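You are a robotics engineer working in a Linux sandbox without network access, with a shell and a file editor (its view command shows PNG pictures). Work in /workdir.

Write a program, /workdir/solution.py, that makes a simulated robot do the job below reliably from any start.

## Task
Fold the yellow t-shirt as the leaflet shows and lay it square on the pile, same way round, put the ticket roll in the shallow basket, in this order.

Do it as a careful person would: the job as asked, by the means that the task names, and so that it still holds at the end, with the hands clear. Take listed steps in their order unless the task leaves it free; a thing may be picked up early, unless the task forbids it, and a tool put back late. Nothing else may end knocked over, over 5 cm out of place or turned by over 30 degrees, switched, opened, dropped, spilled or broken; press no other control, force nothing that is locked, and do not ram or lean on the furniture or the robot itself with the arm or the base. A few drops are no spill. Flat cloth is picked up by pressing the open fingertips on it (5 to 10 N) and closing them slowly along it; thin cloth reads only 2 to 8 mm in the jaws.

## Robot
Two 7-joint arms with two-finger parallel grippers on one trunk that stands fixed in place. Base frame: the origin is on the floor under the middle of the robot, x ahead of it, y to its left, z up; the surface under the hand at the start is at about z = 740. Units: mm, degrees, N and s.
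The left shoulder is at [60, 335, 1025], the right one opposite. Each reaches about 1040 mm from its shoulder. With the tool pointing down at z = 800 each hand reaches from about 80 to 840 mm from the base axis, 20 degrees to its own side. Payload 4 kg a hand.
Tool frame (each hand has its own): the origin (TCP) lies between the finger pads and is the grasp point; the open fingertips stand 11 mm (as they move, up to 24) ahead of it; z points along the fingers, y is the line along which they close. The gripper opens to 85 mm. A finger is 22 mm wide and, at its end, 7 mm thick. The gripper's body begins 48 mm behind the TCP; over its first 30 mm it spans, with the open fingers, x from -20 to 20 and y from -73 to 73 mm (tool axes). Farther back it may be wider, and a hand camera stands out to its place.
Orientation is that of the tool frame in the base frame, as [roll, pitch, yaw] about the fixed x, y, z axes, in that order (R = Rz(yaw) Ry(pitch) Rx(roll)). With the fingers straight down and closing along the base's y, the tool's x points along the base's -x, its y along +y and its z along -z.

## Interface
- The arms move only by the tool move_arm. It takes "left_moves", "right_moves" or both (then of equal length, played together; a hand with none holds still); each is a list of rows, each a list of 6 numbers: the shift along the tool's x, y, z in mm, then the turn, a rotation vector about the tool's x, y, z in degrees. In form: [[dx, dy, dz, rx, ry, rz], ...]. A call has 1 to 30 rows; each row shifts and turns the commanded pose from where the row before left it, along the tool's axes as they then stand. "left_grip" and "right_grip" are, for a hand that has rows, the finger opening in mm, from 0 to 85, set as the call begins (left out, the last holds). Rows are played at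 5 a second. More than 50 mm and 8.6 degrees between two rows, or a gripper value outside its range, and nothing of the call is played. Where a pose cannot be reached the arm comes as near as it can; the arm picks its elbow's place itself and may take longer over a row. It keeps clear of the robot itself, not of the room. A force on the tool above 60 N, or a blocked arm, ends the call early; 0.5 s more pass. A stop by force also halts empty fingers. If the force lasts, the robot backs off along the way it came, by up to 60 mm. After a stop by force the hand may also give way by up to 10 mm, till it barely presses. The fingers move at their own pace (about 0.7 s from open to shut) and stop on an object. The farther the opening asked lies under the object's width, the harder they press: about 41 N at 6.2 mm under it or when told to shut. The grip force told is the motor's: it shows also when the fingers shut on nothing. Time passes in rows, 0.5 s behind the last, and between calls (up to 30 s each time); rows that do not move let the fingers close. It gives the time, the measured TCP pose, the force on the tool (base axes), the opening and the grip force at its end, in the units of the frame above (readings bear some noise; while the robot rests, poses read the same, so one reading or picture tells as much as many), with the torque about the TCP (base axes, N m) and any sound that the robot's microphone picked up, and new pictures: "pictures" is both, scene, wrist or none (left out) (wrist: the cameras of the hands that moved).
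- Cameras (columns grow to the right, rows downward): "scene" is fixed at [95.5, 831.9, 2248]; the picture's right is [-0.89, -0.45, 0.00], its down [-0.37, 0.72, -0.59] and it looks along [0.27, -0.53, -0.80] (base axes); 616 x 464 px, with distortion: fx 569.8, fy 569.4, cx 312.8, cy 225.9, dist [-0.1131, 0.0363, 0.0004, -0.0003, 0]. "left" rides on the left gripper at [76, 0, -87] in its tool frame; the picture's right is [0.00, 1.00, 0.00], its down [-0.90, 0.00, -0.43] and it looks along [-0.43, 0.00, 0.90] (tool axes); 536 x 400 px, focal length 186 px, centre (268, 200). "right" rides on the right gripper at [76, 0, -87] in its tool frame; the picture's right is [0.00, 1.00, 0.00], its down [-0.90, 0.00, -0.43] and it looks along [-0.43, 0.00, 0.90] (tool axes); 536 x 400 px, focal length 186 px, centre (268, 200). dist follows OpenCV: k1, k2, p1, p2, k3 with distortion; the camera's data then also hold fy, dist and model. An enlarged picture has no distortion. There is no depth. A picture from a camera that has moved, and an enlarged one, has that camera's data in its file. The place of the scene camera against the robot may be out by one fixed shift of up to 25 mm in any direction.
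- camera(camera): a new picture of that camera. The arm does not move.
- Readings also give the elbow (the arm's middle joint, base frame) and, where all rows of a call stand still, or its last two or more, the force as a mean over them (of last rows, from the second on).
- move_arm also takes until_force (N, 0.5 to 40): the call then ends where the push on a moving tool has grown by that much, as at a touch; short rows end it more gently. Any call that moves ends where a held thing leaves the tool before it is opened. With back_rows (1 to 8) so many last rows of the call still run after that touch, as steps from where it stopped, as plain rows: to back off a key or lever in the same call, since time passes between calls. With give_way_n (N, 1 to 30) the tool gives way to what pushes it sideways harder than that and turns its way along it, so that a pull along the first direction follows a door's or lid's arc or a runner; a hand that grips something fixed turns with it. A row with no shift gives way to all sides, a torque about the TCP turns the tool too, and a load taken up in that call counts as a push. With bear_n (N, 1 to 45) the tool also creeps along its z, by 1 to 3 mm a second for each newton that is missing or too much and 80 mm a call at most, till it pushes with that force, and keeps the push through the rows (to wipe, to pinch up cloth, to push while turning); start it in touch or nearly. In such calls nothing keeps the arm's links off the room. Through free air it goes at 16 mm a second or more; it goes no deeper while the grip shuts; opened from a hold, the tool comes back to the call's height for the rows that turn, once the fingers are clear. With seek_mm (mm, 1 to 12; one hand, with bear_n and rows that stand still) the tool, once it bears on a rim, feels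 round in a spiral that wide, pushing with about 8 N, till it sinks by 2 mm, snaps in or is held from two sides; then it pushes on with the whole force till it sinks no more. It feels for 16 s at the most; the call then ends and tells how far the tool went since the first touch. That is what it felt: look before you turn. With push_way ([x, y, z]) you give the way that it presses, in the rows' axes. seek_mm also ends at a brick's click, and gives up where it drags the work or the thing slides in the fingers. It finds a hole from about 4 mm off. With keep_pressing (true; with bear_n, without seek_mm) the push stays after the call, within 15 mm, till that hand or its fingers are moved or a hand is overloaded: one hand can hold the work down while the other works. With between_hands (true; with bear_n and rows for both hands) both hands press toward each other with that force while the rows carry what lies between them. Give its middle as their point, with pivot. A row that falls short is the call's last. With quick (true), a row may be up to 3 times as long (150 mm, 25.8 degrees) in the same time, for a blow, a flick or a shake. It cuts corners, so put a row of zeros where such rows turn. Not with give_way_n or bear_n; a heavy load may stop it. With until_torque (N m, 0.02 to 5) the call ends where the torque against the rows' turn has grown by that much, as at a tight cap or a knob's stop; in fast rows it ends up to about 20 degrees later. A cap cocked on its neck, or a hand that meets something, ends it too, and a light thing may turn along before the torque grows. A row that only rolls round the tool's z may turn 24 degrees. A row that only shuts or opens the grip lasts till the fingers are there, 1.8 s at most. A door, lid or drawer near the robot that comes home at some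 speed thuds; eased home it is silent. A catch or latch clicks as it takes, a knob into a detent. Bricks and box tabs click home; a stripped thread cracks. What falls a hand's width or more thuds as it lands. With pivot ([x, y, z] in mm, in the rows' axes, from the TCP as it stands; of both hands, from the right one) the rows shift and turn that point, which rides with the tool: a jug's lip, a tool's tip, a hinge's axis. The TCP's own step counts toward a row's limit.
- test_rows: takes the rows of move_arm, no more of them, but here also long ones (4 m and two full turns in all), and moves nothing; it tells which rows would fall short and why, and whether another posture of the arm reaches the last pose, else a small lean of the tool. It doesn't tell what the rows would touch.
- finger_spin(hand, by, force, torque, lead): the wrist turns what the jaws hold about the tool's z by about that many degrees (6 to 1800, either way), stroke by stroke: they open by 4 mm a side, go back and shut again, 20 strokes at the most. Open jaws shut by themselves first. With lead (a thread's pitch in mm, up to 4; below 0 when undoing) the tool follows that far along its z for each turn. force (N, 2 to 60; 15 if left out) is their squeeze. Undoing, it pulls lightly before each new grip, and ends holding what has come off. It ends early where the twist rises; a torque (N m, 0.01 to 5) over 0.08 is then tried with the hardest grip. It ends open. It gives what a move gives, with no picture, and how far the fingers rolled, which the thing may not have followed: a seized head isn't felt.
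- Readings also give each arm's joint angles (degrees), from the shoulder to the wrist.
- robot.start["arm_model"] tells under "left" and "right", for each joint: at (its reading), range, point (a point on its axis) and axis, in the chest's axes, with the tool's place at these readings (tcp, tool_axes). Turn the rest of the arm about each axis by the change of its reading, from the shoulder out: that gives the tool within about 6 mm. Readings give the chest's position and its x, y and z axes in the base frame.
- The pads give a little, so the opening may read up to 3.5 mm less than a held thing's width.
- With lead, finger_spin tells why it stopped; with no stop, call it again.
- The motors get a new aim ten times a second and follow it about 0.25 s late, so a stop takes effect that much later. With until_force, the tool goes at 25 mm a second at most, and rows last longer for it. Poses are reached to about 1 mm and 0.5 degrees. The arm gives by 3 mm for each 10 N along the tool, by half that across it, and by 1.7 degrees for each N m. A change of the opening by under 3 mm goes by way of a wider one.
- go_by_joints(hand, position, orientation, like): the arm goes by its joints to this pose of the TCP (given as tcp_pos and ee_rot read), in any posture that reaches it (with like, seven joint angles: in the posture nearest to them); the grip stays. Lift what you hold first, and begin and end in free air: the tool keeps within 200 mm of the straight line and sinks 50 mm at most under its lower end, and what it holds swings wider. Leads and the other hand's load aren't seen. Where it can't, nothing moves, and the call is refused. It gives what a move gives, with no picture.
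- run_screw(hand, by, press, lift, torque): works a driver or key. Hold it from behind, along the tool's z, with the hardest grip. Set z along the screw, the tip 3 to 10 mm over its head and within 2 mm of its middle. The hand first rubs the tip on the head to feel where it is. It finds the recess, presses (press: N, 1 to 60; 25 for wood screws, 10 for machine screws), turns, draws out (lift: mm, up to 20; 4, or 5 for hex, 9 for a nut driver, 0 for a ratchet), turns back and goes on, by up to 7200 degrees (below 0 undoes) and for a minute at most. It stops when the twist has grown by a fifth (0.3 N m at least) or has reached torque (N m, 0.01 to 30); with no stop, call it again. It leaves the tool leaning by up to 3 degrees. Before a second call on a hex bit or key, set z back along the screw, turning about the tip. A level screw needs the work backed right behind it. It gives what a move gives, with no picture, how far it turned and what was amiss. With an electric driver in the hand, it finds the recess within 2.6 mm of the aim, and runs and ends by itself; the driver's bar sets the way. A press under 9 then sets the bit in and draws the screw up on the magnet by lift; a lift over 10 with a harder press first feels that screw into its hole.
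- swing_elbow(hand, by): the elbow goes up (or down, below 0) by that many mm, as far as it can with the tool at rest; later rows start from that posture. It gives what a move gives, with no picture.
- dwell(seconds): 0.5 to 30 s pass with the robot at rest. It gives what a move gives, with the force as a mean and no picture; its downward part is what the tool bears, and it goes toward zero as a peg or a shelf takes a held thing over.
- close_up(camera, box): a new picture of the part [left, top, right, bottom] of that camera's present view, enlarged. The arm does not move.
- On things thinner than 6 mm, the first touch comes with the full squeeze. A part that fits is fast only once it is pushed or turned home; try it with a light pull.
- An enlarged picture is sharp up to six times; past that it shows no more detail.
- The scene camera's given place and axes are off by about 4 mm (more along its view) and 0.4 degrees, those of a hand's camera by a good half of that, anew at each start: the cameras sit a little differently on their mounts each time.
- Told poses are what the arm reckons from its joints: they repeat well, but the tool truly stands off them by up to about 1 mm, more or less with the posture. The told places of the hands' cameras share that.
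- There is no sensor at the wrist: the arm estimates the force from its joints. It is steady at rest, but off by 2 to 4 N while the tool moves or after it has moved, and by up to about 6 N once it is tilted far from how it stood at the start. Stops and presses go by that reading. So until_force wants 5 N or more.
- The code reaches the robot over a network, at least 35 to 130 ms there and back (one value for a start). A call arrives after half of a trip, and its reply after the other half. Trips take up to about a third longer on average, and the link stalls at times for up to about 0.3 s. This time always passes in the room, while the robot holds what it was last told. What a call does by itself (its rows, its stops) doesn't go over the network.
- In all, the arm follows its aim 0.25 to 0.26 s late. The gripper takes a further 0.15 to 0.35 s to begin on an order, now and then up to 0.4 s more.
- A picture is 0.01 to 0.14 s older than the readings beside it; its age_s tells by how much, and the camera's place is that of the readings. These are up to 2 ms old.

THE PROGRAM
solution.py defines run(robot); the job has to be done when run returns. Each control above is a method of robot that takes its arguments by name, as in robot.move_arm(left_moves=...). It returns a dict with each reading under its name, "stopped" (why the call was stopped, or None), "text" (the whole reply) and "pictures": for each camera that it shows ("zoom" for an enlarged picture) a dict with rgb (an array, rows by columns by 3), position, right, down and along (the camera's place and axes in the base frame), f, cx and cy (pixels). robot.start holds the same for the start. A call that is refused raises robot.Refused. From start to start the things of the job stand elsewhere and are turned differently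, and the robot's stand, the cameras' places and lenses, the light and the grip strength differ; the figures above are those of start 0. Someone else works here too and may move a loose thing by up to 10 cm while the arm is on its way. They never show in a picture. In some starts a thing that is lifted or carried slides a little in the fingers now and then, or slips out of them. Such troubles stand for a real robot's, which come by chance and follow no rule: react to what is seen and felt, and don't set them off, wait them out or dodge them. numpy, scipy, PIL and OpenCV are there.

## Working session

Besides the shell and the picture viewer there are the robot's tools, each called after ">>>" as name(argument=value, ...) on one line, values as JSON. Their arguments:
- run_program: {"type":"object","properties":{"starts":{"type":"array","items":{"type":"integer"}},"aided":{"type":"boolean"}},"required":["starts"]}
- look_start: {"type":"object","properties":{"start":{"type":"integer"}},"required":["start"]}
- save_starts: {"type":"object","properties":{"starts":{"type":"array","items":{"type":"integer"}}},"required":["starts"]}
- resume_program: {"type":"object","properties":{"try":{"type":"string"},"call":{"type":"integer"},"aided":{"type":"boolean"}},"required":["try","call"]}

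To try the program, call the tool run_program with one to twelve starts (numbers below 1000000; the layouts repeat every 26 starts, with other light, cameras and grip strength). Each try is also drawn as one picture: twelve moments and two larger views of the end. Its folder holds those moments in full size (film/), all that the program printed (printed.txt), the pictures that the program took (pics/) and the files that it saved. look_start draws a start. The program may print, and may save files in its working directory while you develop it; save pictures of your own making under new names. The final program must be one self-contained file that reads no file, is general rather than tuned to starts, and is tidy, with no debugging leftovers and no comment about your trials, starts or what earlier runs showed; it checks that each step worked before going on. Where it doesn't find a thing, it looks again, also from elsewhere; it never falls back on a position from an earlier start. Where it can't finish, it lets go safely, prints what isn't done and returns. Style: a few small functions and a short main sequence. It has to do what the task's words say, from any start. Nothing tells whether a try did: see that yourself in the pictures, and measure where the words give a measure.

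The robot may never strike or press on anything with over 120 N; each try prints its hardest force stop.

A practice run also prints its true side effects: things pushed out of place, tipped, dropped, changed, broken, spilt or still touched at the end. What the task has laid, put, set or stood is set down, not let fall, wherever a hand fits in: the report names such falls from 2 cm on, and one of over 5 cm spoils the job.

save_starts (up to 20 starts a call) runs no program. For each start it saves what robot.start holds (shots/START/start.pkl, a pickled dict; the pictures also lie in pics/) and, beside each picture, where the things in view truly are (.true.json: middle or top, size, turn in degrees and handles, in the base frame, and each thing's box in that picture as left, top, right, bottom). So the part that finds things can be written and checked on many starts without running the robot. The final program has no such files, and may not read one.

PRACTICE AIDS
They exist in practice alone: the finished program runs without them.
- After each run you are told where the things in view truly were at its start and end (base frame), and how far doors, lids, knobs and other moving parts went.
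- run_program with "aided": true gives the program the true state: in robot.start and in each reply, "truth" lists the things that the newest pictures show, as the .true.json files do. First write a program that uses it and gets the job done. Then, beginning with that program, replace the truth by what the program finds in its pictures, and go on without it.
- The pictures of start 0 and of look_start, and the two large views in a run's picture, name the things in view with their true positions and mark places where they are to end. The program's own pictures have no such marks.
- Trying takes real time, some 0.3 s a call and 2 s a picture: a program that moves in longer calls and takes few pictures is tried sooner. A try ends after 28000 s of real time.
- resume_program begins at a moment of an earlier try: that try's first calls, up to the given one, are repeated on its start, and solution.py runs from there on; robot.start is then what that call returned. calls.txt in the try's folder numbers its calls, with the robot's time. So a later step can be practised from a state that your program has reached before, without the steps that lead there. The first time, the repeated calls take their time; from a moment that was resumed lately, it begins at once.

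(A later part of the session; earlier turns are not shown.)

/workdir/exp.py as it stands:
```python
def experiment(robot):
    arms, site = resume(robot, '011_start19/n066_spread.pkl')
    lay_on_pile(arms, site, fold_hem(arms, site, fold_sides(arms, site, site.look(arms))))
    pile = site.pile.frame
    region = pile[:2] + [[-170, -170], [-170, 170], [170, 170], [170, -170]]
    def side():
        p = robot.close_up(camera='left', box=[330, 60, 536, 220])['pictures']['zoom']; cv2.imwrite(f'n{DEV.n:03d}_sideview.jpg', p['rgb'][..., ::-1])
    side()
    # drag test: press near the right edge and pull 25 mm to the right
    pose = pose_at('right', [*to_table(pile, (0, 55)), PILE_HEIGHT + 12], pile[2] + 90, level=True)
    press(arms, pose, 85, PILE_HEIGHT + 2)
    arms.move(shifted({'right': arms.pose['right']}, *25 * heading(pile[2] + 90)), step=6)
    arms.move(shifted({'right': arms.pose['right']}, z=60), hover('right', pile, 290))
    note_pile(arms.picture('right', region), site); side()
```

```bash
cd /workdir && diff /tmp/src_v4/60_spread.py src/60_spread.py; cat sm lg; ls dev runs | head -150
```

```text
2c2
< LAYER, GIVE_PER_NEWTON = 2.0, 0.3
---
> LAYER, GIVE_PER_NEWTON, HANGING_X = 2.0, 0.3, 490
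81a82,89
> def hoist(arms, site, hand, turn=0, leans=APART):
>     """Lift the shirt by one hand and let it hang over the left side of the free place."""
>     start = arms.pose[hand]
>     tips = [np.r_[start[:2], max(height, start[2])] for height in (250, 520)]
>     carry(arms, *[carrying(arms, {hand: tip}) for tip in tips],
>           *[carrying(arms, {hand: np.r_[HANGING_X, site.centre[1] + 130, height]}, turn, leans) for height in (510, 470)])
> 
> 
83c91
<     """Set down whatever cloth the hands still hold, in the free middle of the table."""
---
>     """Set down whatever cloth the hands still hold, in the free place."""
85c93
<         if holds(arms, hand) and (arms.pose[hand][2] > 70 or arms.pose[hand][0] < site.edge + 15):
---
>         if holds(arms, hand) and (arms.pose[hand][2] > 70 or arms.pose[hand][0] < site.edge + 60):
89c97,98
<                 trail(arms, site, hand)
---
>                 hoist(arms, site, hand)
>                 carry(arms, carrying(arms, {hand: np.r_[site.centre + [50, -100], 20]}))
96c105
< HEM_AMISS = 16
---
> HEM_AMISS = 20
99,113c108,118
< def trail(arms, site, hand):
<     """Lift the shirt by one hand and lay it out in a line from left to right."""
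<     shape = [(0, y) for y in range(-210, 211, 30)] + [(x, y) for x in (-50, 50) for y in (-130, 0, 130)]
< 
<     def crowding(frame):
<         points = to_table(frame, shape)
<         room = np.minimum(sample(site.room, points), points[:, 0] - site.edge)
<         return np.sum(np.maximum(50 - room, 0) ** 2) + frame[2] ** 2 + 3 * np.linalg.norm(frame[:2] - site.centre)
<     line = min(site.placings(range(120, 300, 15), range(-45, 46, 5)), key=crowding)
<     end = next(end for end in range(200, -1, -5) if sample(site.room, to_table(line, (0, -end))) > 60 or end == 0)
<     turn = wrap(line[2] + 90 - arms.pose[hand][3], 180)
<     lift = [carrying(arms, {hand: np.r_[arms.pose[hand][:2], max(height, arms.pose[hand][2])]}) for height in (250, 520)]
<     path = [(end + 200, 480), (end + 200, 420), (130, 125), (14, 24), (0, 15)]
<     carry(arms, *lift, *[carrying(arms, {hand: np.r_[to_table(line, (0, back - end)), height]}, turn) for back, height in path])
<     release(arms, [hand], away=-10 * heading(line[2] + 90), width=45)
---
> def hand_over(arms, site):
>     """Pass the hanging shirt to the right hand, which shuts just under the left one and trails it to the right."""
>     hoist(arms, site, "left", wrap(90 - arms.pose["left"][3], 180), {"left": (20, -25)})
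>     taking = choose({"right": options("right", arms.pose["left"][:3] + [4, 12, -32], [-90], (0, 60))})
>     arms.move(shifted(taking, y=-120), taking, opening=85)
>     arms.grip(["right"], 0)
>     if not holds(arms, "right"):
>         snap(arms, "over"); raise StopIteration  # DEV
>         raise Mishap("the right hand did not get hold of the shirt")
>     release(arms, ["left"])
>     carry(arms, carrying(arms, {"right": np.r_[site.centre + [50, -290], 250]}))
117c122
<     """Lift the shirt by an end that sticks out of the heap, until the basket is empty."""
---
>     """Lift the shirt by an end that sticks out of the heap, unless the basket is empty."""
131c136,138
<             trail(arms, site, "left")
---
>             arms.move(shifted({"left": arms.pose["left"]}, z=BASKET_HEIGHT + 20))
>             arms.relief = site.relief()
>             return hand_over(arms, site)
147c154
<     trail(arms, site, "right")
---
>     lower(arms, site)
168,173c175,183
< def lay_lowest_far(arms, site):
<     """Draw the hanging cloth down onto the table toward the robot, so that what hung lowest lies flat on the far side."""
<     span = hold_up(arms, site.spread, 340, 420, 520) - 30
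<     near = max(site.edge - site.spread[0], 40)
<     sweep(arms, site.spread, [(410, 395, span), (335, 300, span), (near, 105, span),
<                               (near + 10, 90, min(span, 290)), (near + 25, 12, min(span, 290))])
---
> def draw_over_edge(arms, site, widest, ending):
>     """Let the taut cloth hang in front of the table and draw it up over the edge, which smooths it.
> 
>     The hands end through stops of (along, height, greatest span) in the frame where the shirt is spread.
>     """
>     edge = (site.edge - site.spread[0]) / heading(site.spread[2])[0]
>     span = 0.96 * hold_up(arms, site.spread, edge + 160, 430, widest)
>     path = [(edge - 50, 415, span), (edge - 55, 235, span)] + [(along, height, min(most, span)) for along, height, most in ending]
>     sweep(arms, site.spread, path)
179d188
<     note("spread", seen, hem=seen.hem)  # DEV
181,185c190,191
<     pinch(arms, {"left": end_of(seen.free, longest), "right": end_of(seen.free, longest + 180)})
<     for hand in HANDS * 4:
<         lay_lowest_far(arms, site)
<         release(arms, [hand])
<         seen = site.look(arms)
---
>     ways = {"left": longest, "right": longest + 180}
>     for changing in HANDS * 4:
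186a193
>         holding = [hand for hand in HANDS if holds(arms, hand)]
188,190c195,201
<             release(arms, [OTHER[hand]])
<             return seen.hem
<         pinch(arms, {hand: end_of(seen.free, site.spread[2])})
---
>             if holding:
>                 release(arms, holding)
>             return seen
>         pinch(arms, {hand: end_of(seen.free, ways[hand]) for hand in HANDS if hand not in holding})
>         draw_over_edge(arms, site, 510, [(230, 150, 510), (LENGTH - 30, 150, 350), (LENGTH - 50, 14, 310)])
>         release(arms, [changing])
>         seen, ways = site.look(arms), dict.fromkeys(HANDS, site.spread[2] + 180)
206c217
<         frame, edge = site.spread, (site.edge - site.spread[0]) / heading(site.spread[2])[0]
---
>         frame = site.spread
208,210c219
<         span = hold_up(arms, frame, 250, 430, 288) - 8
<         sweep(arms, frame, [(edge - 45, 415, span), (edge - 50, 315 - max(edge, 0), span), (edge + 170, 100, span),
<                             (LENGTH - 42, 22, span), (LENGTH - 28, 6, span)])
---
>         draw_over_edge(arms, site, 290, [(215, 105, 290), (LENGTH - 42, 22, 290), (LENGTH - 28, 6, 290)])
216c225,226
<     hem, face_up = bare_the_hem(arms, site), False
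---
>     seen = bare_the_hem(arms, site)
>     hem, face_up = seen.hem, seen.face_up or abs(seen.hem.frame[2]) > 112
225c235
<         if hem.amiss > HEM_AMISS + 4:
---
>         if hem.amiss > HEM_AMISS + 2:
#!/bin/bash
# sm RUN [width]: summary of events
for d in /workdir/runs/$1*; do echo "== ${d##*_}"; grep -e '^## n' -e '^## open' -e MISHAP -e '!! ' -e Error -e '^## slid' $d/log.txt | grep -v -e 'as much as was asked' -e 'stops so far' -e '_bare' | sed "s/array//g; s/np.float[0-9]*//g; s/area [0-9.]*//; s/[(){}']//g; s/  */ /g; s/\[ /[/g; s/ *, */,/g; s/^## //; s/^\([0-9]*\) \[[0-9|.]*\] \([a-z_>]*\) .*!!/\1 \2/; s/\([0-9][0-9][0-9]\)\.[0-9]*/\1/g; s/\(\.[0-9]\)[0-9]*/\1/g; s/hand out of reach,approached as far as the arm can://; s/hem: \([0-9.inf]*\),[^]]*\]/hem \1/" | cut -c1-${2:-130}; done
#!/bin/bash
# lg run|file from to [width]
f=/workdir/runs/$1/log.txt; [ -f "$1" ] && f=$1
awk -v a=$2 -v b=$3 '/^[0-9]+ /{n=$1} n>=a&&n<=b' $f | head -70 | sed 's/array//g; s/np.float[0-9]*//g; s/  */ /g; s/\[ /[/g; s/the force on the tool//; s/\.0\([],]\)/\1/g; s/, /,/g; s/!! stops so far.*//; s/[a-z_]*>\([a-z_]*>[a-z_]*\)/\1/; s/F\[0 0 0\]//g' | cut -c1-${4:-190}
dev:
base.py
dry.py
ed.py
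ex.py
fin.py
gap.py
hems.py
hems2.py
hm.py
kin.py
looks.py
mm.py
mock.py
mockhooks.py
mont.py
pv.py
raw.py
st.py
st2.py
t1.py
t2.py
t3.py
t4.py
t5.py
t6.py
t7.py
truth.pkl
tv.py
v1.py

runs:
001_start0
004_start1
005_start1
005_start27
005_start53
005_start79
006_start53
007_start53
008_start0
008_start12
008_start15
008_start17
008_start18
008_start19
008_start2
008_start21
008_start5
008_start6
008_start8
008_start9
009_start53
010_start0
010_start1
010_start19
010_start5
010_start6
010_start8
011_start0
011_start1
011_start19
011_start5
011_start6
011_start8
012_start19
013_start19
014_start19
015_start19
016_start19
017_start19
018_start19
019_start0
019_start1
019_start12
019_start15
019_start18
019_start5
020_start0
020_start12
020_start15
020_start21
020_start5
020_start9
021_start0
021_start12
021_start15
021_start21
021_start5
021_start9
022_start0
```

```bash
cd /workdir && cat dev/tv.py dev/looks.py dev/hems2.py dev/mm.py dev/ed.py
```

```text
"""tv.py cols W run start:call ...: plan views with the true corners (hem red, sleeves blue, neck white)"""
import sys; sys.path.insert(0,'/workdir/dev')
from looks import *
import cv2,os
os.chdir('/tmp'); cols,W=int(sys.argv[1]),int(sys.argv[2]); ims=[]
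L=list(looks(sys.argv[3]))
for key in sys.argv[4:]:
    s,n=key.split(':')
    for f,tr in L:
        if f'start{s}/' in f and (f'/n{n}' in f):
            site,seen=load(f); pics=pickle.load(open(f,'rb'))['pictures']; R=int(os.environ.get('R',240))
            pts=S.GRID[seen.cloth]; c=(pts.min(0)+pts.max(0))/2; k=W/(2*R)
            a,b=np.meshgrid(R-np.arange(W)/k,R-np.arange(W)/k,indexing='ij'); P=np.dstack([a+c[0],b+c[1],np.full(a.shape,744)])
            p=pics[int(os.environ.get('V',0))%len(pics)]; u,v=S.project(p,P,9); im=cv2.remap(np.ascontiguousarray(p['rgb'][...,::-1]),u,v,1)
            q=lambda p:(int((R-(p[1]-c[1]))*k),int((R-(p[0]-c[0]))*k))
            if tr is not None:
                for i,p in enumerate([*tr[0],tr[1]]): cv2.circle(im,q(p),4,[(0,0,255),(0,0,255),(255,0,0),(255,0,0),(255,255,255)][i],-1)
            if os.environ.get('RIM'): cv2.polylines(im,[np.array([q(p) for p in S.rim_of(seen.cloth)])],True,(0,0,0),1)
            if seen.hem.amiss<99:
                for p in seen.hem.corners.values(): cv2.circle(im,q(p),7,(0,200,0),1)
            cv2.putText(im,f'{s}:{os.path.basename(f)[1:4]} {seen.hem.amiss:.0f}',(2,13),0,.5,(0,0,255),1); ims.append(im)
while len(ims)%cols: ims.append(ims[0]*0)
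cv2.imwrite('/workdir/pics/m.png',np.vstack([np.hstack(ims[i:i+cols]) for i in range(0,len(ims),cols)]))
import sys,glob,re,pickle,ast,numpy as np
sys.path.insert(0,'/workdir'); import solution as S
S.log=lambda *a:None
def looks(pat):
    for lf in sorted(glob.glob(f'/workdir/runs/{pat}*/log.txt')):
        tr=None; L=open(lf).read().split('\n')
        for l in L:
            if l.startswith('   truth'):
                m=re.match(r'\s*truth (\[\[.*\]\]) (\[.*\]) (\S+) (\S+)',l); tr=(np.array(ast.literal_eval(m[1])),np.array(ast.literal_eval(m[2])),float(m[3]),float(m[4]))
            m=re.match(r'## (n\d+_\w+)',l)
            if m:
                f=lf[:-7]+m[1]+'.pkl'
                yield f,tr
def load(f):
    site,d=S.load_site(f); return site,site.read(d['pictures'])
import sys; sys.path.insert(0,'/workdir/dev')
from looks import *
import os; os.chdir('/tmp'); out=[]
for run in sys.argv[1:]:
  for f,tr in looks(run):
    if tr is None or not('bare' in f or 'spread' in f): continue
    try: site,seen=load(f)
    except S.Trouble: continue
    h=seen.hem
    if h.amiss<26:
        H=tr[0][:2,:2]; e=min(np.linalg.norm(H[::k]-list(h.corners.values()),axis=1).max() for k in(1,-1)); out.append((h.amiss,e,f.split('runs/')[1].replace('_start',' ')[:11]))
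out.sort(); print(' | '.join(f'{a:.0f}:{e:.0f}'+(' '+f)*int(e>28 or a>15) for a,e,f in out))
"""mm.py run_number [cols] [w] [glob]: montage of note pictures of all starts of a run"""
import sys,glob,cv2,numpy as np,os
cols=int(sys.argv[2]) if len(sys.argv)>2 else 6; w=int(sys.argv[3]) if len(sys.argv)>3 else 300; h=w*52//66; pat=sys.argv[4] if len(sys.argv)>4 else 'n*.png'
ims=[]
for d in sorted(glob.glob(f'/workdir/runs/{sys.argv[1]}*')):
    for f in sorted(glob.glob(d+'/'+pat)):
        a=cv2.imread(f); k=min(w/a.shape[1],h/a.shape[0]); a=cv2.resize(a,None,fx=k,fy=k,interpolation=cv2.INTER_AREA)[:h,:w]
        b=np.zeros((h,w,3),'u1'); b[:a.shape[0],:a.shape[1]]=a; b[:,-2:]=0; b[-2:]=0
        cv2.putText(b,d.split('start')[-1]+':'+os.path.basename(f)[1:-4],(3,14),0,.5,(0,0,255),1); ims.append(b)
while len(ims)%cols: ims.append(ims[0]*0)
cv2.imwrite('/workdir/pics/m.png',np.vstack([np.hstack(ims[i:i+cols]) for i in range(0,len(ims),cols)])); print(len(ims))
def sub(f,a,b,n=1):
    f='/workdir/src/'+f if '/' not in f else f
    s=open(f).read(); assert a in s,(f,a); open(f,'w').write(s.replace(a,b) if n==0 else s.replace(a,b,n))
def cut(f,a,b,new):
    f='/workdir/src/'+f if '/' not in f else f
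    s=open(f).read(); i=s.index(a); j=s.index(b,i+1) if b else len(s); open(f,'w').write(s[:i]+new+s[j:])
```

```bash
cd /workdir && for r in 010 011 019 020 021; do for d in runs/${r}_*; do echo -n "${d#runs/}: "; ls $d | grep -E '^n[0-9]+_.*pkl' | sed 's/.pkl//; s/^n//' | tr '\n' ' '; echo; done; done; ./sm 019 110
```

```text
010_start0: 029_spread 
010_start1: 031_spread 042_spread 054_spread 072_spread 083_spread 094_spread 105_spread 
010_start19: 
010_start5: 032_spread 045_spread 057_spread 070_spread 081_spread 084_spread 097_spread 
010_start6: 032_spread 043_spread 054_spread 066_spread 078_spread 090_spread 102_spread 
010_start8: 
011_start0: 028_spread 040_bare 051_bare 063_spread 073_side 076_spread 080_spread 084_spread 088_spread 092_spread 096_spread 100_spread 
011_start1: 030_spread 041_bare 052_bare 064_bare 076_bare 
011_start19: 030_spread 041_bare 052_bare 066_spread 076_side 079_spread 090_bare 101_bare 113_bare 125_bare 
011_start5: 031_spread 044_bare 056_bare 067_bare 080_spread 091_spread 102_spread 114_spread 126_bare 137_bare 
011_start6: 030_spread 041_bare 053_bare 066_spread 077_side 080_spread 092_bare 103_bare 115_spread 126_spread 139_spread 152_spread 
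011_start8: 028_spread 039_bare 051_spread 062_bare 073_bare 085_bare 099_spread 108_side 118_box 121_spread 133_bare 
019_start0: 028_spread 040_bare 051_bare 064_spread 074_spread 077_spread 089_bare 100_bare 112_spread 122_side 126_spread 137_bare 
019_start1: 031_spread 043_bare 054_bare 068_spread 078_side 088_box 103_box 115_pile 
019_start12: 033_spread 045_bare 058_bare 069_bare 082_bare 085_spread 097_bare 109_bare 120_bare 135_bare 138_spread 
019_start15: 031_spread 042_bare 053_bare 064_bare 076_bare 079_spread 091_bare 102_bare 114_bare 126_bare 129_spread 
019_start18: 030_spread 042_bare 054_bare 068_spread 078_side 088_box 101_box 112_pile 
019_start5: 031_spread 043_bare 055_bare 066_bare 078_bare 081_spread 097_bare 110_bare 121_bare 135_bare 
020_start0: 029_spread 041_bare 052_spread 063_bare 074_bare 085_bare 
020_start12: 030_spread 042_bare 055_bare 071_spread 081_side 091_box 105_box 117_pile 132_spread 
020_start15: 031_spread 042_bare 053_spread 065_bare 077_bare 088_bare 
020_start21: 028_spread 039_bare 050_bare 061_bare 072_bare 085_bare 096_bare 
020_start5: 031_spread 043_bare 054_bare 065_bare 076_bare 087_bare 100_bare 
020_start9: 030_spread 042_bare 053_bare 064_bare 078_spread 090_spread 102_spread 105_spread 119_bare 
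021_start0: 049_bare 060_bare 071_bare 082_bare 093_bare 104_bare 115_bare 126_bare 
021_start12: 030_bare 043_bare 056_bare 071_spread 082_side 091_box 106_box 117_pile 135_bare 148_bare 
021_start15: 032_bare 043_bare 054_bare 065_bare 076_bare 087_bare 098_bare 110_bare 
021_start21: 047_bare 060_bare 071_bare 084_bare 095_bare 103_bare 112_bare 123_bare 134_bare 
021_start5: 050_bare 062_bare 070_bare 083_bare 095_bare 106_bare 118_bare 130_bare 142_bare 
021_start9: 050_bare 061_bare 073_bare 088_spread 101_spread 115_spread 128_spread 131_bare 143_bare 155_bare 
== start0
n028_spread hem 38.8
n064_spread hem 14.4,fit: 9.5,[207,-123,-10.5]
open 8260 104 [19.6 -20. ]
n074_spread hem 32.1
!! MISHAP the shirt does not lie flat
n077_spread hem 31.9
n112_spread hem 5.8,fit: 5.9,[202,-126,-9.1]
open 4256 0.0 [-2. -17.6]
n122_side fit: -20.2,[201,-132,-5.3]
123 fold_side>pinch>press left  row 9 row 9: the arm would meet the other arm; short by 33.0 mm and 6.0 degree
!! MISHAP the hands were stopped on their way to the cloth
n126_spread hem 31.2
== start1
n031_spread hem 38.3
n068_spread hem 10.7,fit: 8.1,[291,8.6,3.6]
open 4428 0.0 [-37.2 -7.2]
n078_side fit: -8.4,[291,10.3,4.7]
n088_box box: [515,20.4,1.7],[415,168],bulge: 9,dent: 13
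slid [12.5 0.4] pull 13.1
n103_box box: [417,19.1,3.1],[203,165],bulge: 6,dent: 8
n115_pile pile: [482,-315,188],[215,178],overhang: 3,printed: 1604,None,at: [13.6,-1.3],ext: [-101,-79.5,101,1
== start12
n033_spread hem 42.4
!! MISHAP the hem did not show
n085_spread hem 22.8
!! MISHAP the hem did not show
n138_spread hem 17.4
== start15
n031_spread hem 25.6
!! MISHAP the hem did not show
n079_spread hem 35.0
!! MISHAP the hem did not show
n129_spread hem 27.7
== start18
n030_spread hem: inf,None
n068_spread hem 16.6,fit: 6.8,[286,-186,-0.1]
open 712 816 [-33.6 -50.7]
n078_side fit: -7.1,[286,-190,1.9]
n088_box box: [508,-193,0.9],[422,180 ],bulge: 10,dent: 10
slid [-4.8 -0.1] pull 20.0
n101_box box: [407,-197,1. ],[204,188],bulge: 9,dent: 8
n112_pile pile: [434,-591,182],[217,182 ],overhang: 6,printed: 1832,None,at: [-2.,-3.9],ext: [-112,-94.5,93.1,
== start5
n031_spread hem 50.5
!! MISHAP the hem did not show
n081_spread hem: inf,None
```

```bash
cd /workdir && R=280 python3 dev/tv.py 8 240 021 0:0 0:1 15:0 15:1 21:0 21:1 5:0 5:1 12:0
```

```text
(no output)
```

View /workdir/pics/m.png

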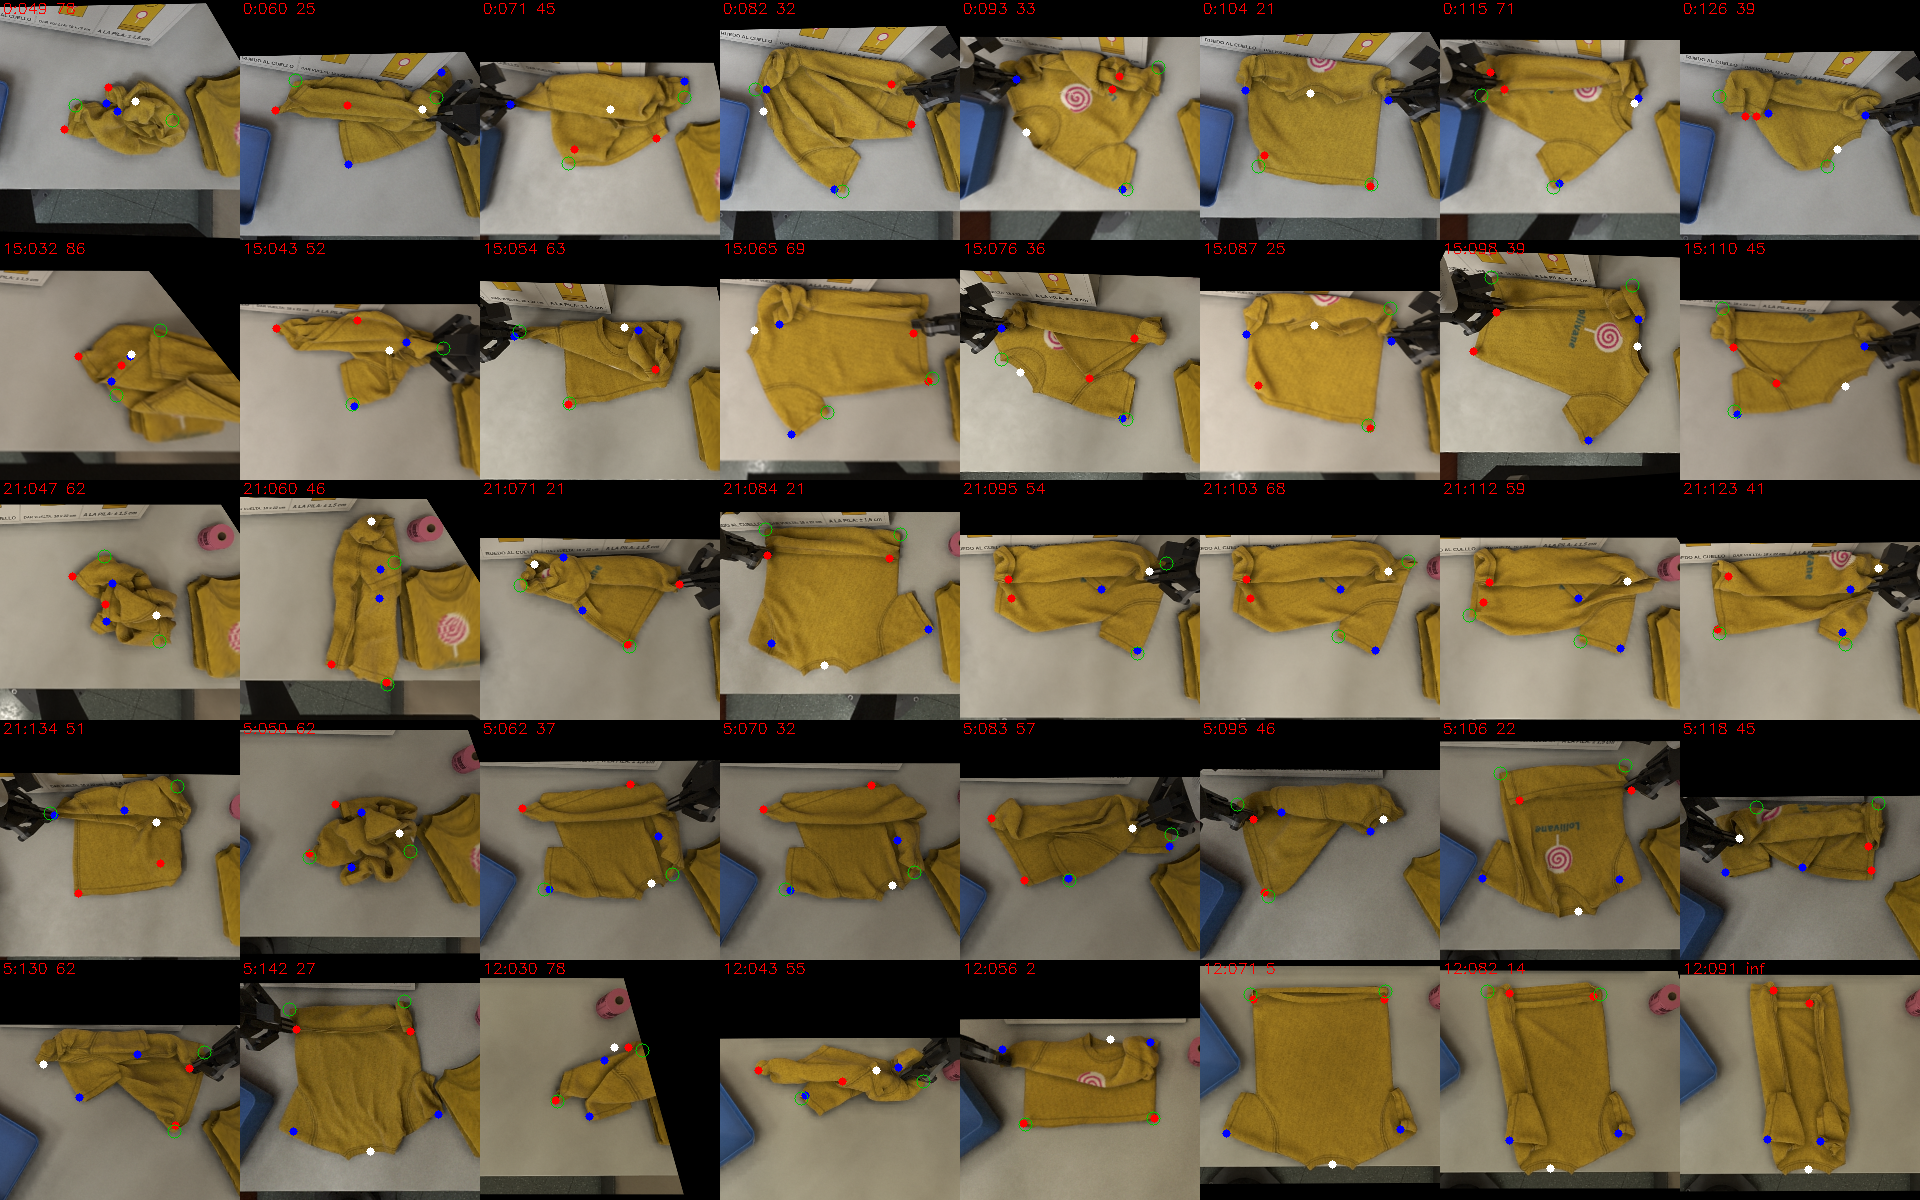

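```bash
cd /workdir && cat dev/mock.py dev/mockhooks.py mockall.sh; nproc; for i in $(seq 0 25); do echo -n "$i "; grep '## site' /tmp/mocklog$i.txt | tail -1 | sed 's/## site//; s/  */ /g; s/\[ /[/g'; done
```

```text
"""Kinematic mock: real arm model, ideal shirt drawn as flat polygons. usage: mock.py start [...]"""
import sys,os,json,time; sys.path[:0]=['/workdir','/workdir/dev']
import numpy as np,cv2,kin,solution as S
from scipy.spatial.transform import Rotation as Rot
from scipy.spatial.distance import cdist
LAY={0:((460,148,-102),(451,-505,196),(785,-459),290,(654,-108,-10)),1:((486,384,-90),(489,-315,188),(735,-332),290,(750,60,6)),
5:((523,93,-121),(541,-553,210),(743,-547),340,(800,-200,0)),6:((629,359,-117),(582,-335,183),(780,-265),390,(844,78,12)),8:((540,227,-89),(481,-388,215),(705,-381),290,(756,-95,5)),
9:((459,107,-97),(458,-502,168),(563,-680),290,(750,-190,-10)),12:((627,152,-55),(570,-680,190),(779,-462),390,(860,-230,0)),15:((399,735,-106),(392,-100,188),(719,-46),240,(642,391,-5)),
17:((464,391,-108),(430,-425,180),(617,-170),290,(711,90,2)),18:((488,194,-112),(435,-590,184),(756,-443),290,(729,-166,2)),19:((481,459,-99),(464,-292,157),(748,-164),290,(713,166,16)),21:((454,466,-62),(441,-305,186),(634,-263),290,(672,111,2))}
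def rect(f,a,b): return S.to_table(np.array(f,float),np.array([[1,1],[1,-1],[-1,-1],[-1,1]])*[a/2,b/2])
def disc(c,r): return np.array([c+r*S.heading(a) for a in range(0,360,20)])
class Mock(kin.Dry):
    def __init__(s,i):
        s.L=LAY[i]; s.shirt=None; s.gap=1e9; s.bad=[]; s.roll=np.array(s.L[2],float); s.extra=[]; super().__init__(i)
        for h in S.HANDS: s.start['pictures'][h]=s.render(h)
    def read(s,text=''):
        d=super().read(text); pts=[]
        for h,a in s.arm.items():
            d[h+'_ft_force']=[0,0,0]
        if len(s.bad)>1: raise StopIteration
        if text: s.bad.append(text.strip()+f'@{S.DEV.n+1}')
        return d
    def move_arm(s,**k):
        hs=[h for h in S.HANDS if h+'_moves' in k]; n=len(k[hs[0]+'_moves']); assert 0<n<=30
        for h in hs:
            r=np.array(k[h+'_moves']); q=3 if k.get('quick') else 1; assert len(r)==n and np.linalg.norm(r[:,:3],axis=1).max()<=50*q and np.linalg.norm(r[:,3:],axis=1).max()<=8.6*q,(np.linalg.norm(r[:,:3],axis=1).max(),np.linalg.norm(r[:,3:],axis=1).max())
        json.dumps(k)
        for i in range(n):
            d=super().move_arm(**{**k,**{h+'_moves':k[h+'_moves'][i:i+1] for h in hs}}); s.t-=.7
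            pts=[]
            for h,a in s.arm.items():
                p,R,P,_=a.fk(a.q); t=p+24*R[:,2]
                pts.append([t-b*R[:,2] for b in(15,70,130,200,270,334)]+[t-115*R[:,2]+75*R[:,0],t-185*R[:,2]+55*R[:,0]]+[P[5]+f*(P[3]-P[5]) for f in(.25,.5,.75,1)]+[P[3]+f*(P[1]-P[3]) for f in(.2,.4,.6)])
            g=(cdist(*pts)-S.GIRTH-S.GIRTH[:,None]).min()
            if g<s.gap and s.shirt is not None: s.gap=g; s.gapat=S.DEV.n+1
            if d['text']: break
            if 'until_force' in k and len(hs)==2 and np.linalg.norm(np.subtract(d['left_tcp_pos'],d['right_tcp_pos']))>s.taut: d['stopped']='force'; break
        s.t+=.7
        return d
    def render(s,h,box=None):
        a=s.arm[h]; p,R,_,_=a.fk(a.q); c=dict(position=p+R@[76,0,-87],right=R[:,1],down=R@[-.9025,0,-.4307],along=R@[-.4307,0,.9025],f=185.6,cx=268.,cy=200.)
        if box:
            assert box[2]>box[0]+8 and box[3]>box[1]+8
            k=min(536/(box[2]-box[0]),400/(box[3]-box[1])); c.update(f=185.6*k,cx=268+k*(268-(box[0]+box[2])/2),cy=200+k*(200-(box[1]+box[3])/2))
        im=np.full((400,536,3),80,'u1')
        def poly(P,z,col):
            d=np.c_[P,np.full(len(P),740+z)]-c['position']; w=np.maximum(d@c['along'],20)
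            cv2.fillPoly(im,[(np.c_[d@c['right']/w*c['f']+c['cx']-.5,d@c['down']/w*c['f']+c['cy']-.5]*16).astype('i4')],col,shift=4)
        B,P,r,e,l=s.L; Y=(180,140,30); K=(200,90,120)
        for x in range(e+50,e+700,100):
            for y in range(int(P[1])-250,B[1]+200,100): poly(rect((x,y,0),100,100),0,(180,178,170))
        for y in(-133,0,133): poly(rect(np.r_[S.to_table(np.array(l,float),(44,y)),l[2]],60,50),68,Y)
        poly(rect(B,236,206),60,(40,70,130)); poly(disc(s.roll,26),26,K)
        for f,z in [(P,36)]+s.extra:
            poly(rect(f,218,180),z,Y); poly(disc(S.to_table(np.array(f,float),(18,0)),30),z,K); poly(rect(np.r_[S.to_table(np.array(f,float),(65,0)),f[2]],30,8),z,(220,220,220))
        if s.shirt is None: poly(disc(np.array(B[:2]),65),20,Y); poly(disc(S.to_table(np.array(B,float),(-75,-12)),22),20,Y)
        else:
            for q in s.shirt: poly(np.maximum(q,[e,-9999]),4,Y)
            if s.stage in (2,3): poly(S.to_table(S.DEV.site.spread,[(201,-150),(201,150),(206,150),(206,-150)]),4,(120,95,20))
        c['rgb']=im; return c
    def camera(s,camera): return {**s.read(),'pictures':{camera:s.render(camera)}}
    def close_up(s,camera,box): return {**s.read(),'pictures':{'zoom':s.render(camera,box)}}
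os.makedirs('/tmp/mock'+os.environ.get('M',''),exist_ok=True); os.chdir('/tmp/mock'+os.environ.get('M',''))
orig={}
def after(name,fn):
    if not hasattr(S,name): return
    f=orig.setdefault(name,getattr(S,name))
    def g(*a,**k): r=f(*a,**k); fn(*a,**k); return r
    setattr(S,name,g)
for i in map(int,sys.argv[1:] or LAY):
    os.system('rm -f log.txt n*.png n*.pkl'); m=Mock(i); S.DEV.n=S.DEV.k=0; m.stage=0; m.taut=490
    exec(open('/workdir/dev/mockhooks.py').read())
    t=time.process_time(); S.run(m); os.system(f'cp log.txt /tmp/mocklog{i}.txt'); print(i,'calls',S.DEV.n,'time',round(m.t),'gap',round(m.gap),'@',m.gapat,m.bad,'spread',S.DEV.site.spread,'cpu',round(time.process_time()-t))
def h_trail(arms,site):
    e=arms.pose['right'][:2]; m.shirt=[S.to_table(np.r_[e,90],[(-10,0),(100,70),(200,80),(320,0),(200,-60),(80,-50)])]
def h_lay(arms,site,widest,ending):
    m.stage+=1; m.taut=420; f=site.spread
    if m.stage==1: m.shirt=[S.to_table(f,[(440,160),(440,-160),(330,-140),(215,80),(330,140)])]
    elif m.stage==2: m.shirt=[S.to_table(f,[(440,160),(440,-160),(330,-150),(190,-150),(190,150),(330,150)])]
    else: m.frame=site.spread+[-5,3,1]; m.shirt=[S.to_table(m.frame,S.OUTLINE)]
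after('hand_over',h_trail); after('draw_over_edge',h_lay)

def h_side(arms,site,seen,frame,side,d):
    m.frame=frame; m.shirt=[S.to_table(frame,np.minimum(S.OUTLINE,[999,90]))] if side==1 else [rect(np.r_[S.to_table(frame,(212,0)),frame[2]],424,180)]
def h_fold(arms,crease,flights,parts):
    if len(parts)==2: m.shirt=[rect(np.r_[S.to_table(crease,(-105,0)),crease[2]],218,180)]
def h_pile(*a): m.shirt=[]; m.extra=[(np.r_[S.to_table(np.array(m.L[1],float),(-18,0)),m.L[1][2]],62)]
def h_roll(arms,hand,*a): m.roll=a[-1][hand][:2]
after('fold_side',h_side); after('swing',h_fold); after('lay_on_pile',h_pile); after('move_roll',h_roll)
S.collar_beyond=lambda *a:214
if 'resume(' in open('/workdir/exp.py').read() and hasattr(S,'experiment'): m.shirt=[S.to_table(np.array([290,11,15.4]),S.OUTLINE)]
#!/bin/bash
cd /workdir; export OMP_NUM_THREADS=1 OPENBLAS_NUM_THREADS=1
(M=b python3 dev/mock.py 0 1 5 6 8 9 & python3 dev/mock.py 12 15 17 18 19 21; wait) 2>&1 | cut -c1-300 | tail -30
2
0  [459.9 148. 78.1] [450.7 -504.9 196.1] [220.1 181.8] None 292.0 [653.7 -107.8 -10.1] spread [208. -144.9 -4. ]
1  [486. 384. -90.] [488.9 -315.2 188. ] [220.4 182.1] [735. -332. 0.] 292.0 [749.9 60.2 6. ] spread [292. 4.8 4. ]
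2 3 4 5  [522.6 93. 59. ] [541.2 -553.1 210. ] [219.6 181.9] [742.2 -547.4 26.6] 344.0 [800. -199.7 0. ] spread [338. -243.1 0. ]
6  [628.8 358.9 63. ] [582. -335. 183.1] [219.7 182.3] [780. -265. -45.] 394.0 [844.2 77.9 12.1] spread [388. -15. 8.]
7 8  [540. 226.9 -89. ] [480.9 -387.7 215. ] [219.6 181.9] [704.5 -380.5 -45. ] 292.0 [745. -93.5 2.5] spread [280. -87.7 4. ]
9  [458.9 107. 83. ] [457.9 -501.8 168. ] [220.1 181.8] [562.7 -679.1 -68.2] 292.0 [749.9 -190.3 -9.8] spread [280. -191.8 -12. ]
10 11 12  [626.9 151.9 -55. ] [569.9 -680. 190.2] [220.4 182.6] [779. -462. 0.] 394.0 [859.9 -230. 0. ] spread [394. -190. 0.]
13 14 15  [399.1 735.3 74.1] [391.8 -100.3 188.1] [219.9 182. ] [719. -46. 0.] 242.0 [642.5 390.6 -5. ] spread [188. 229.7 -4. ]
16 17  [463.9 391.3 72. ] [430. -425. 180.] [217. 179.] [616.6 -170.2 26.6] 292.0 [710.9 89.8 1.9] spread [268. -85. 0.]
18  [488. 194.1 68. ] [434.9 -590.2 184. ] [220.3 182.1] [757. -444. 0.] 292.0 [729.1 -166. 2. ] spread [274. -190.2 0. ]
19  [480.9 459.2 81. ] [463.8 -292. 157. ] [219.6 181.9] [749. -164. 45.] 292.0 [713. 166. 16.1] spread [286. 18. 16.]
20 21  [454. 465.8 -61.9] [440.9 -305.2 186.1] [219.8 182.9] [634. -264. -90.] 292.0 [670.8 111.4 1.4] spread [232. 24.8 0. ]
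22 23 24 25 grep: /tmp/mocklog2.txt: No such file or directory
grep: /tmp/mocklog3.txt: No such file or directory
grep: /tmp/mocklog4.txt: No such file or directory
grep: /tmp/mocklog7.txt: No such file or directory
grep: /tmp/mocklog10.txt: No such file or directory
grep: /tmp/mocklog11.txt: No such file or directory
grep: /tmp/mocklog13.txt: No such file or directory
grep: /tmp/mocklog14.txt: No such file or directory
grep: /tmp/mocklog16.txt: No such file or directory
grep: /tmp/mocklog20.txt: No such file or directory
grep: /tmp/mocklog22.txt: No such file or directory
grep: /tmp/mocklog23.txt: No such file or directory
grep: /tmp/mocklog24.txt: No such file or directory
grep: /tmp/mocklog25.txt: No such file or directory
```

```bash
cd /workdir && export R=270; python3 dev/tv.py 7 270 011 0:063 19:066 5:080 5:091 5:102 5:114 6:066 6:115 6:126 6:139 6:152 8:099 && cp pics/m.png /tmp/a.png; python3 dev/tv.py 7 270 019 0:064 0:074 0:112 1:068 18:068 && cp pics/m.png /tmp/b.png;  python3 dev/tv.py 7 270 02 12:071 9:078 9:090 9:102 9:073 9:088 9:101 9:115 9:128 && python3 -c "
import cv2,numpy as np
T=[]
for f in ['/tmp/a.png','/tmp/b.png','pics/m.png']:
    a=cv2.imread(f); T+=[t for i in range(0,a.shape[0],270) for j in range(0,a.shape[1],270) if (t:=a[i:i+270,j:j+270]).any()]
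while len(T)%7: T.append(T[0]*0)
cv2.imwrite('pics/m.png',np.vstack([np.hstack(T[i:i+7]) for i in range(0,len(T),7)]))"
```

```text
(no output)
```

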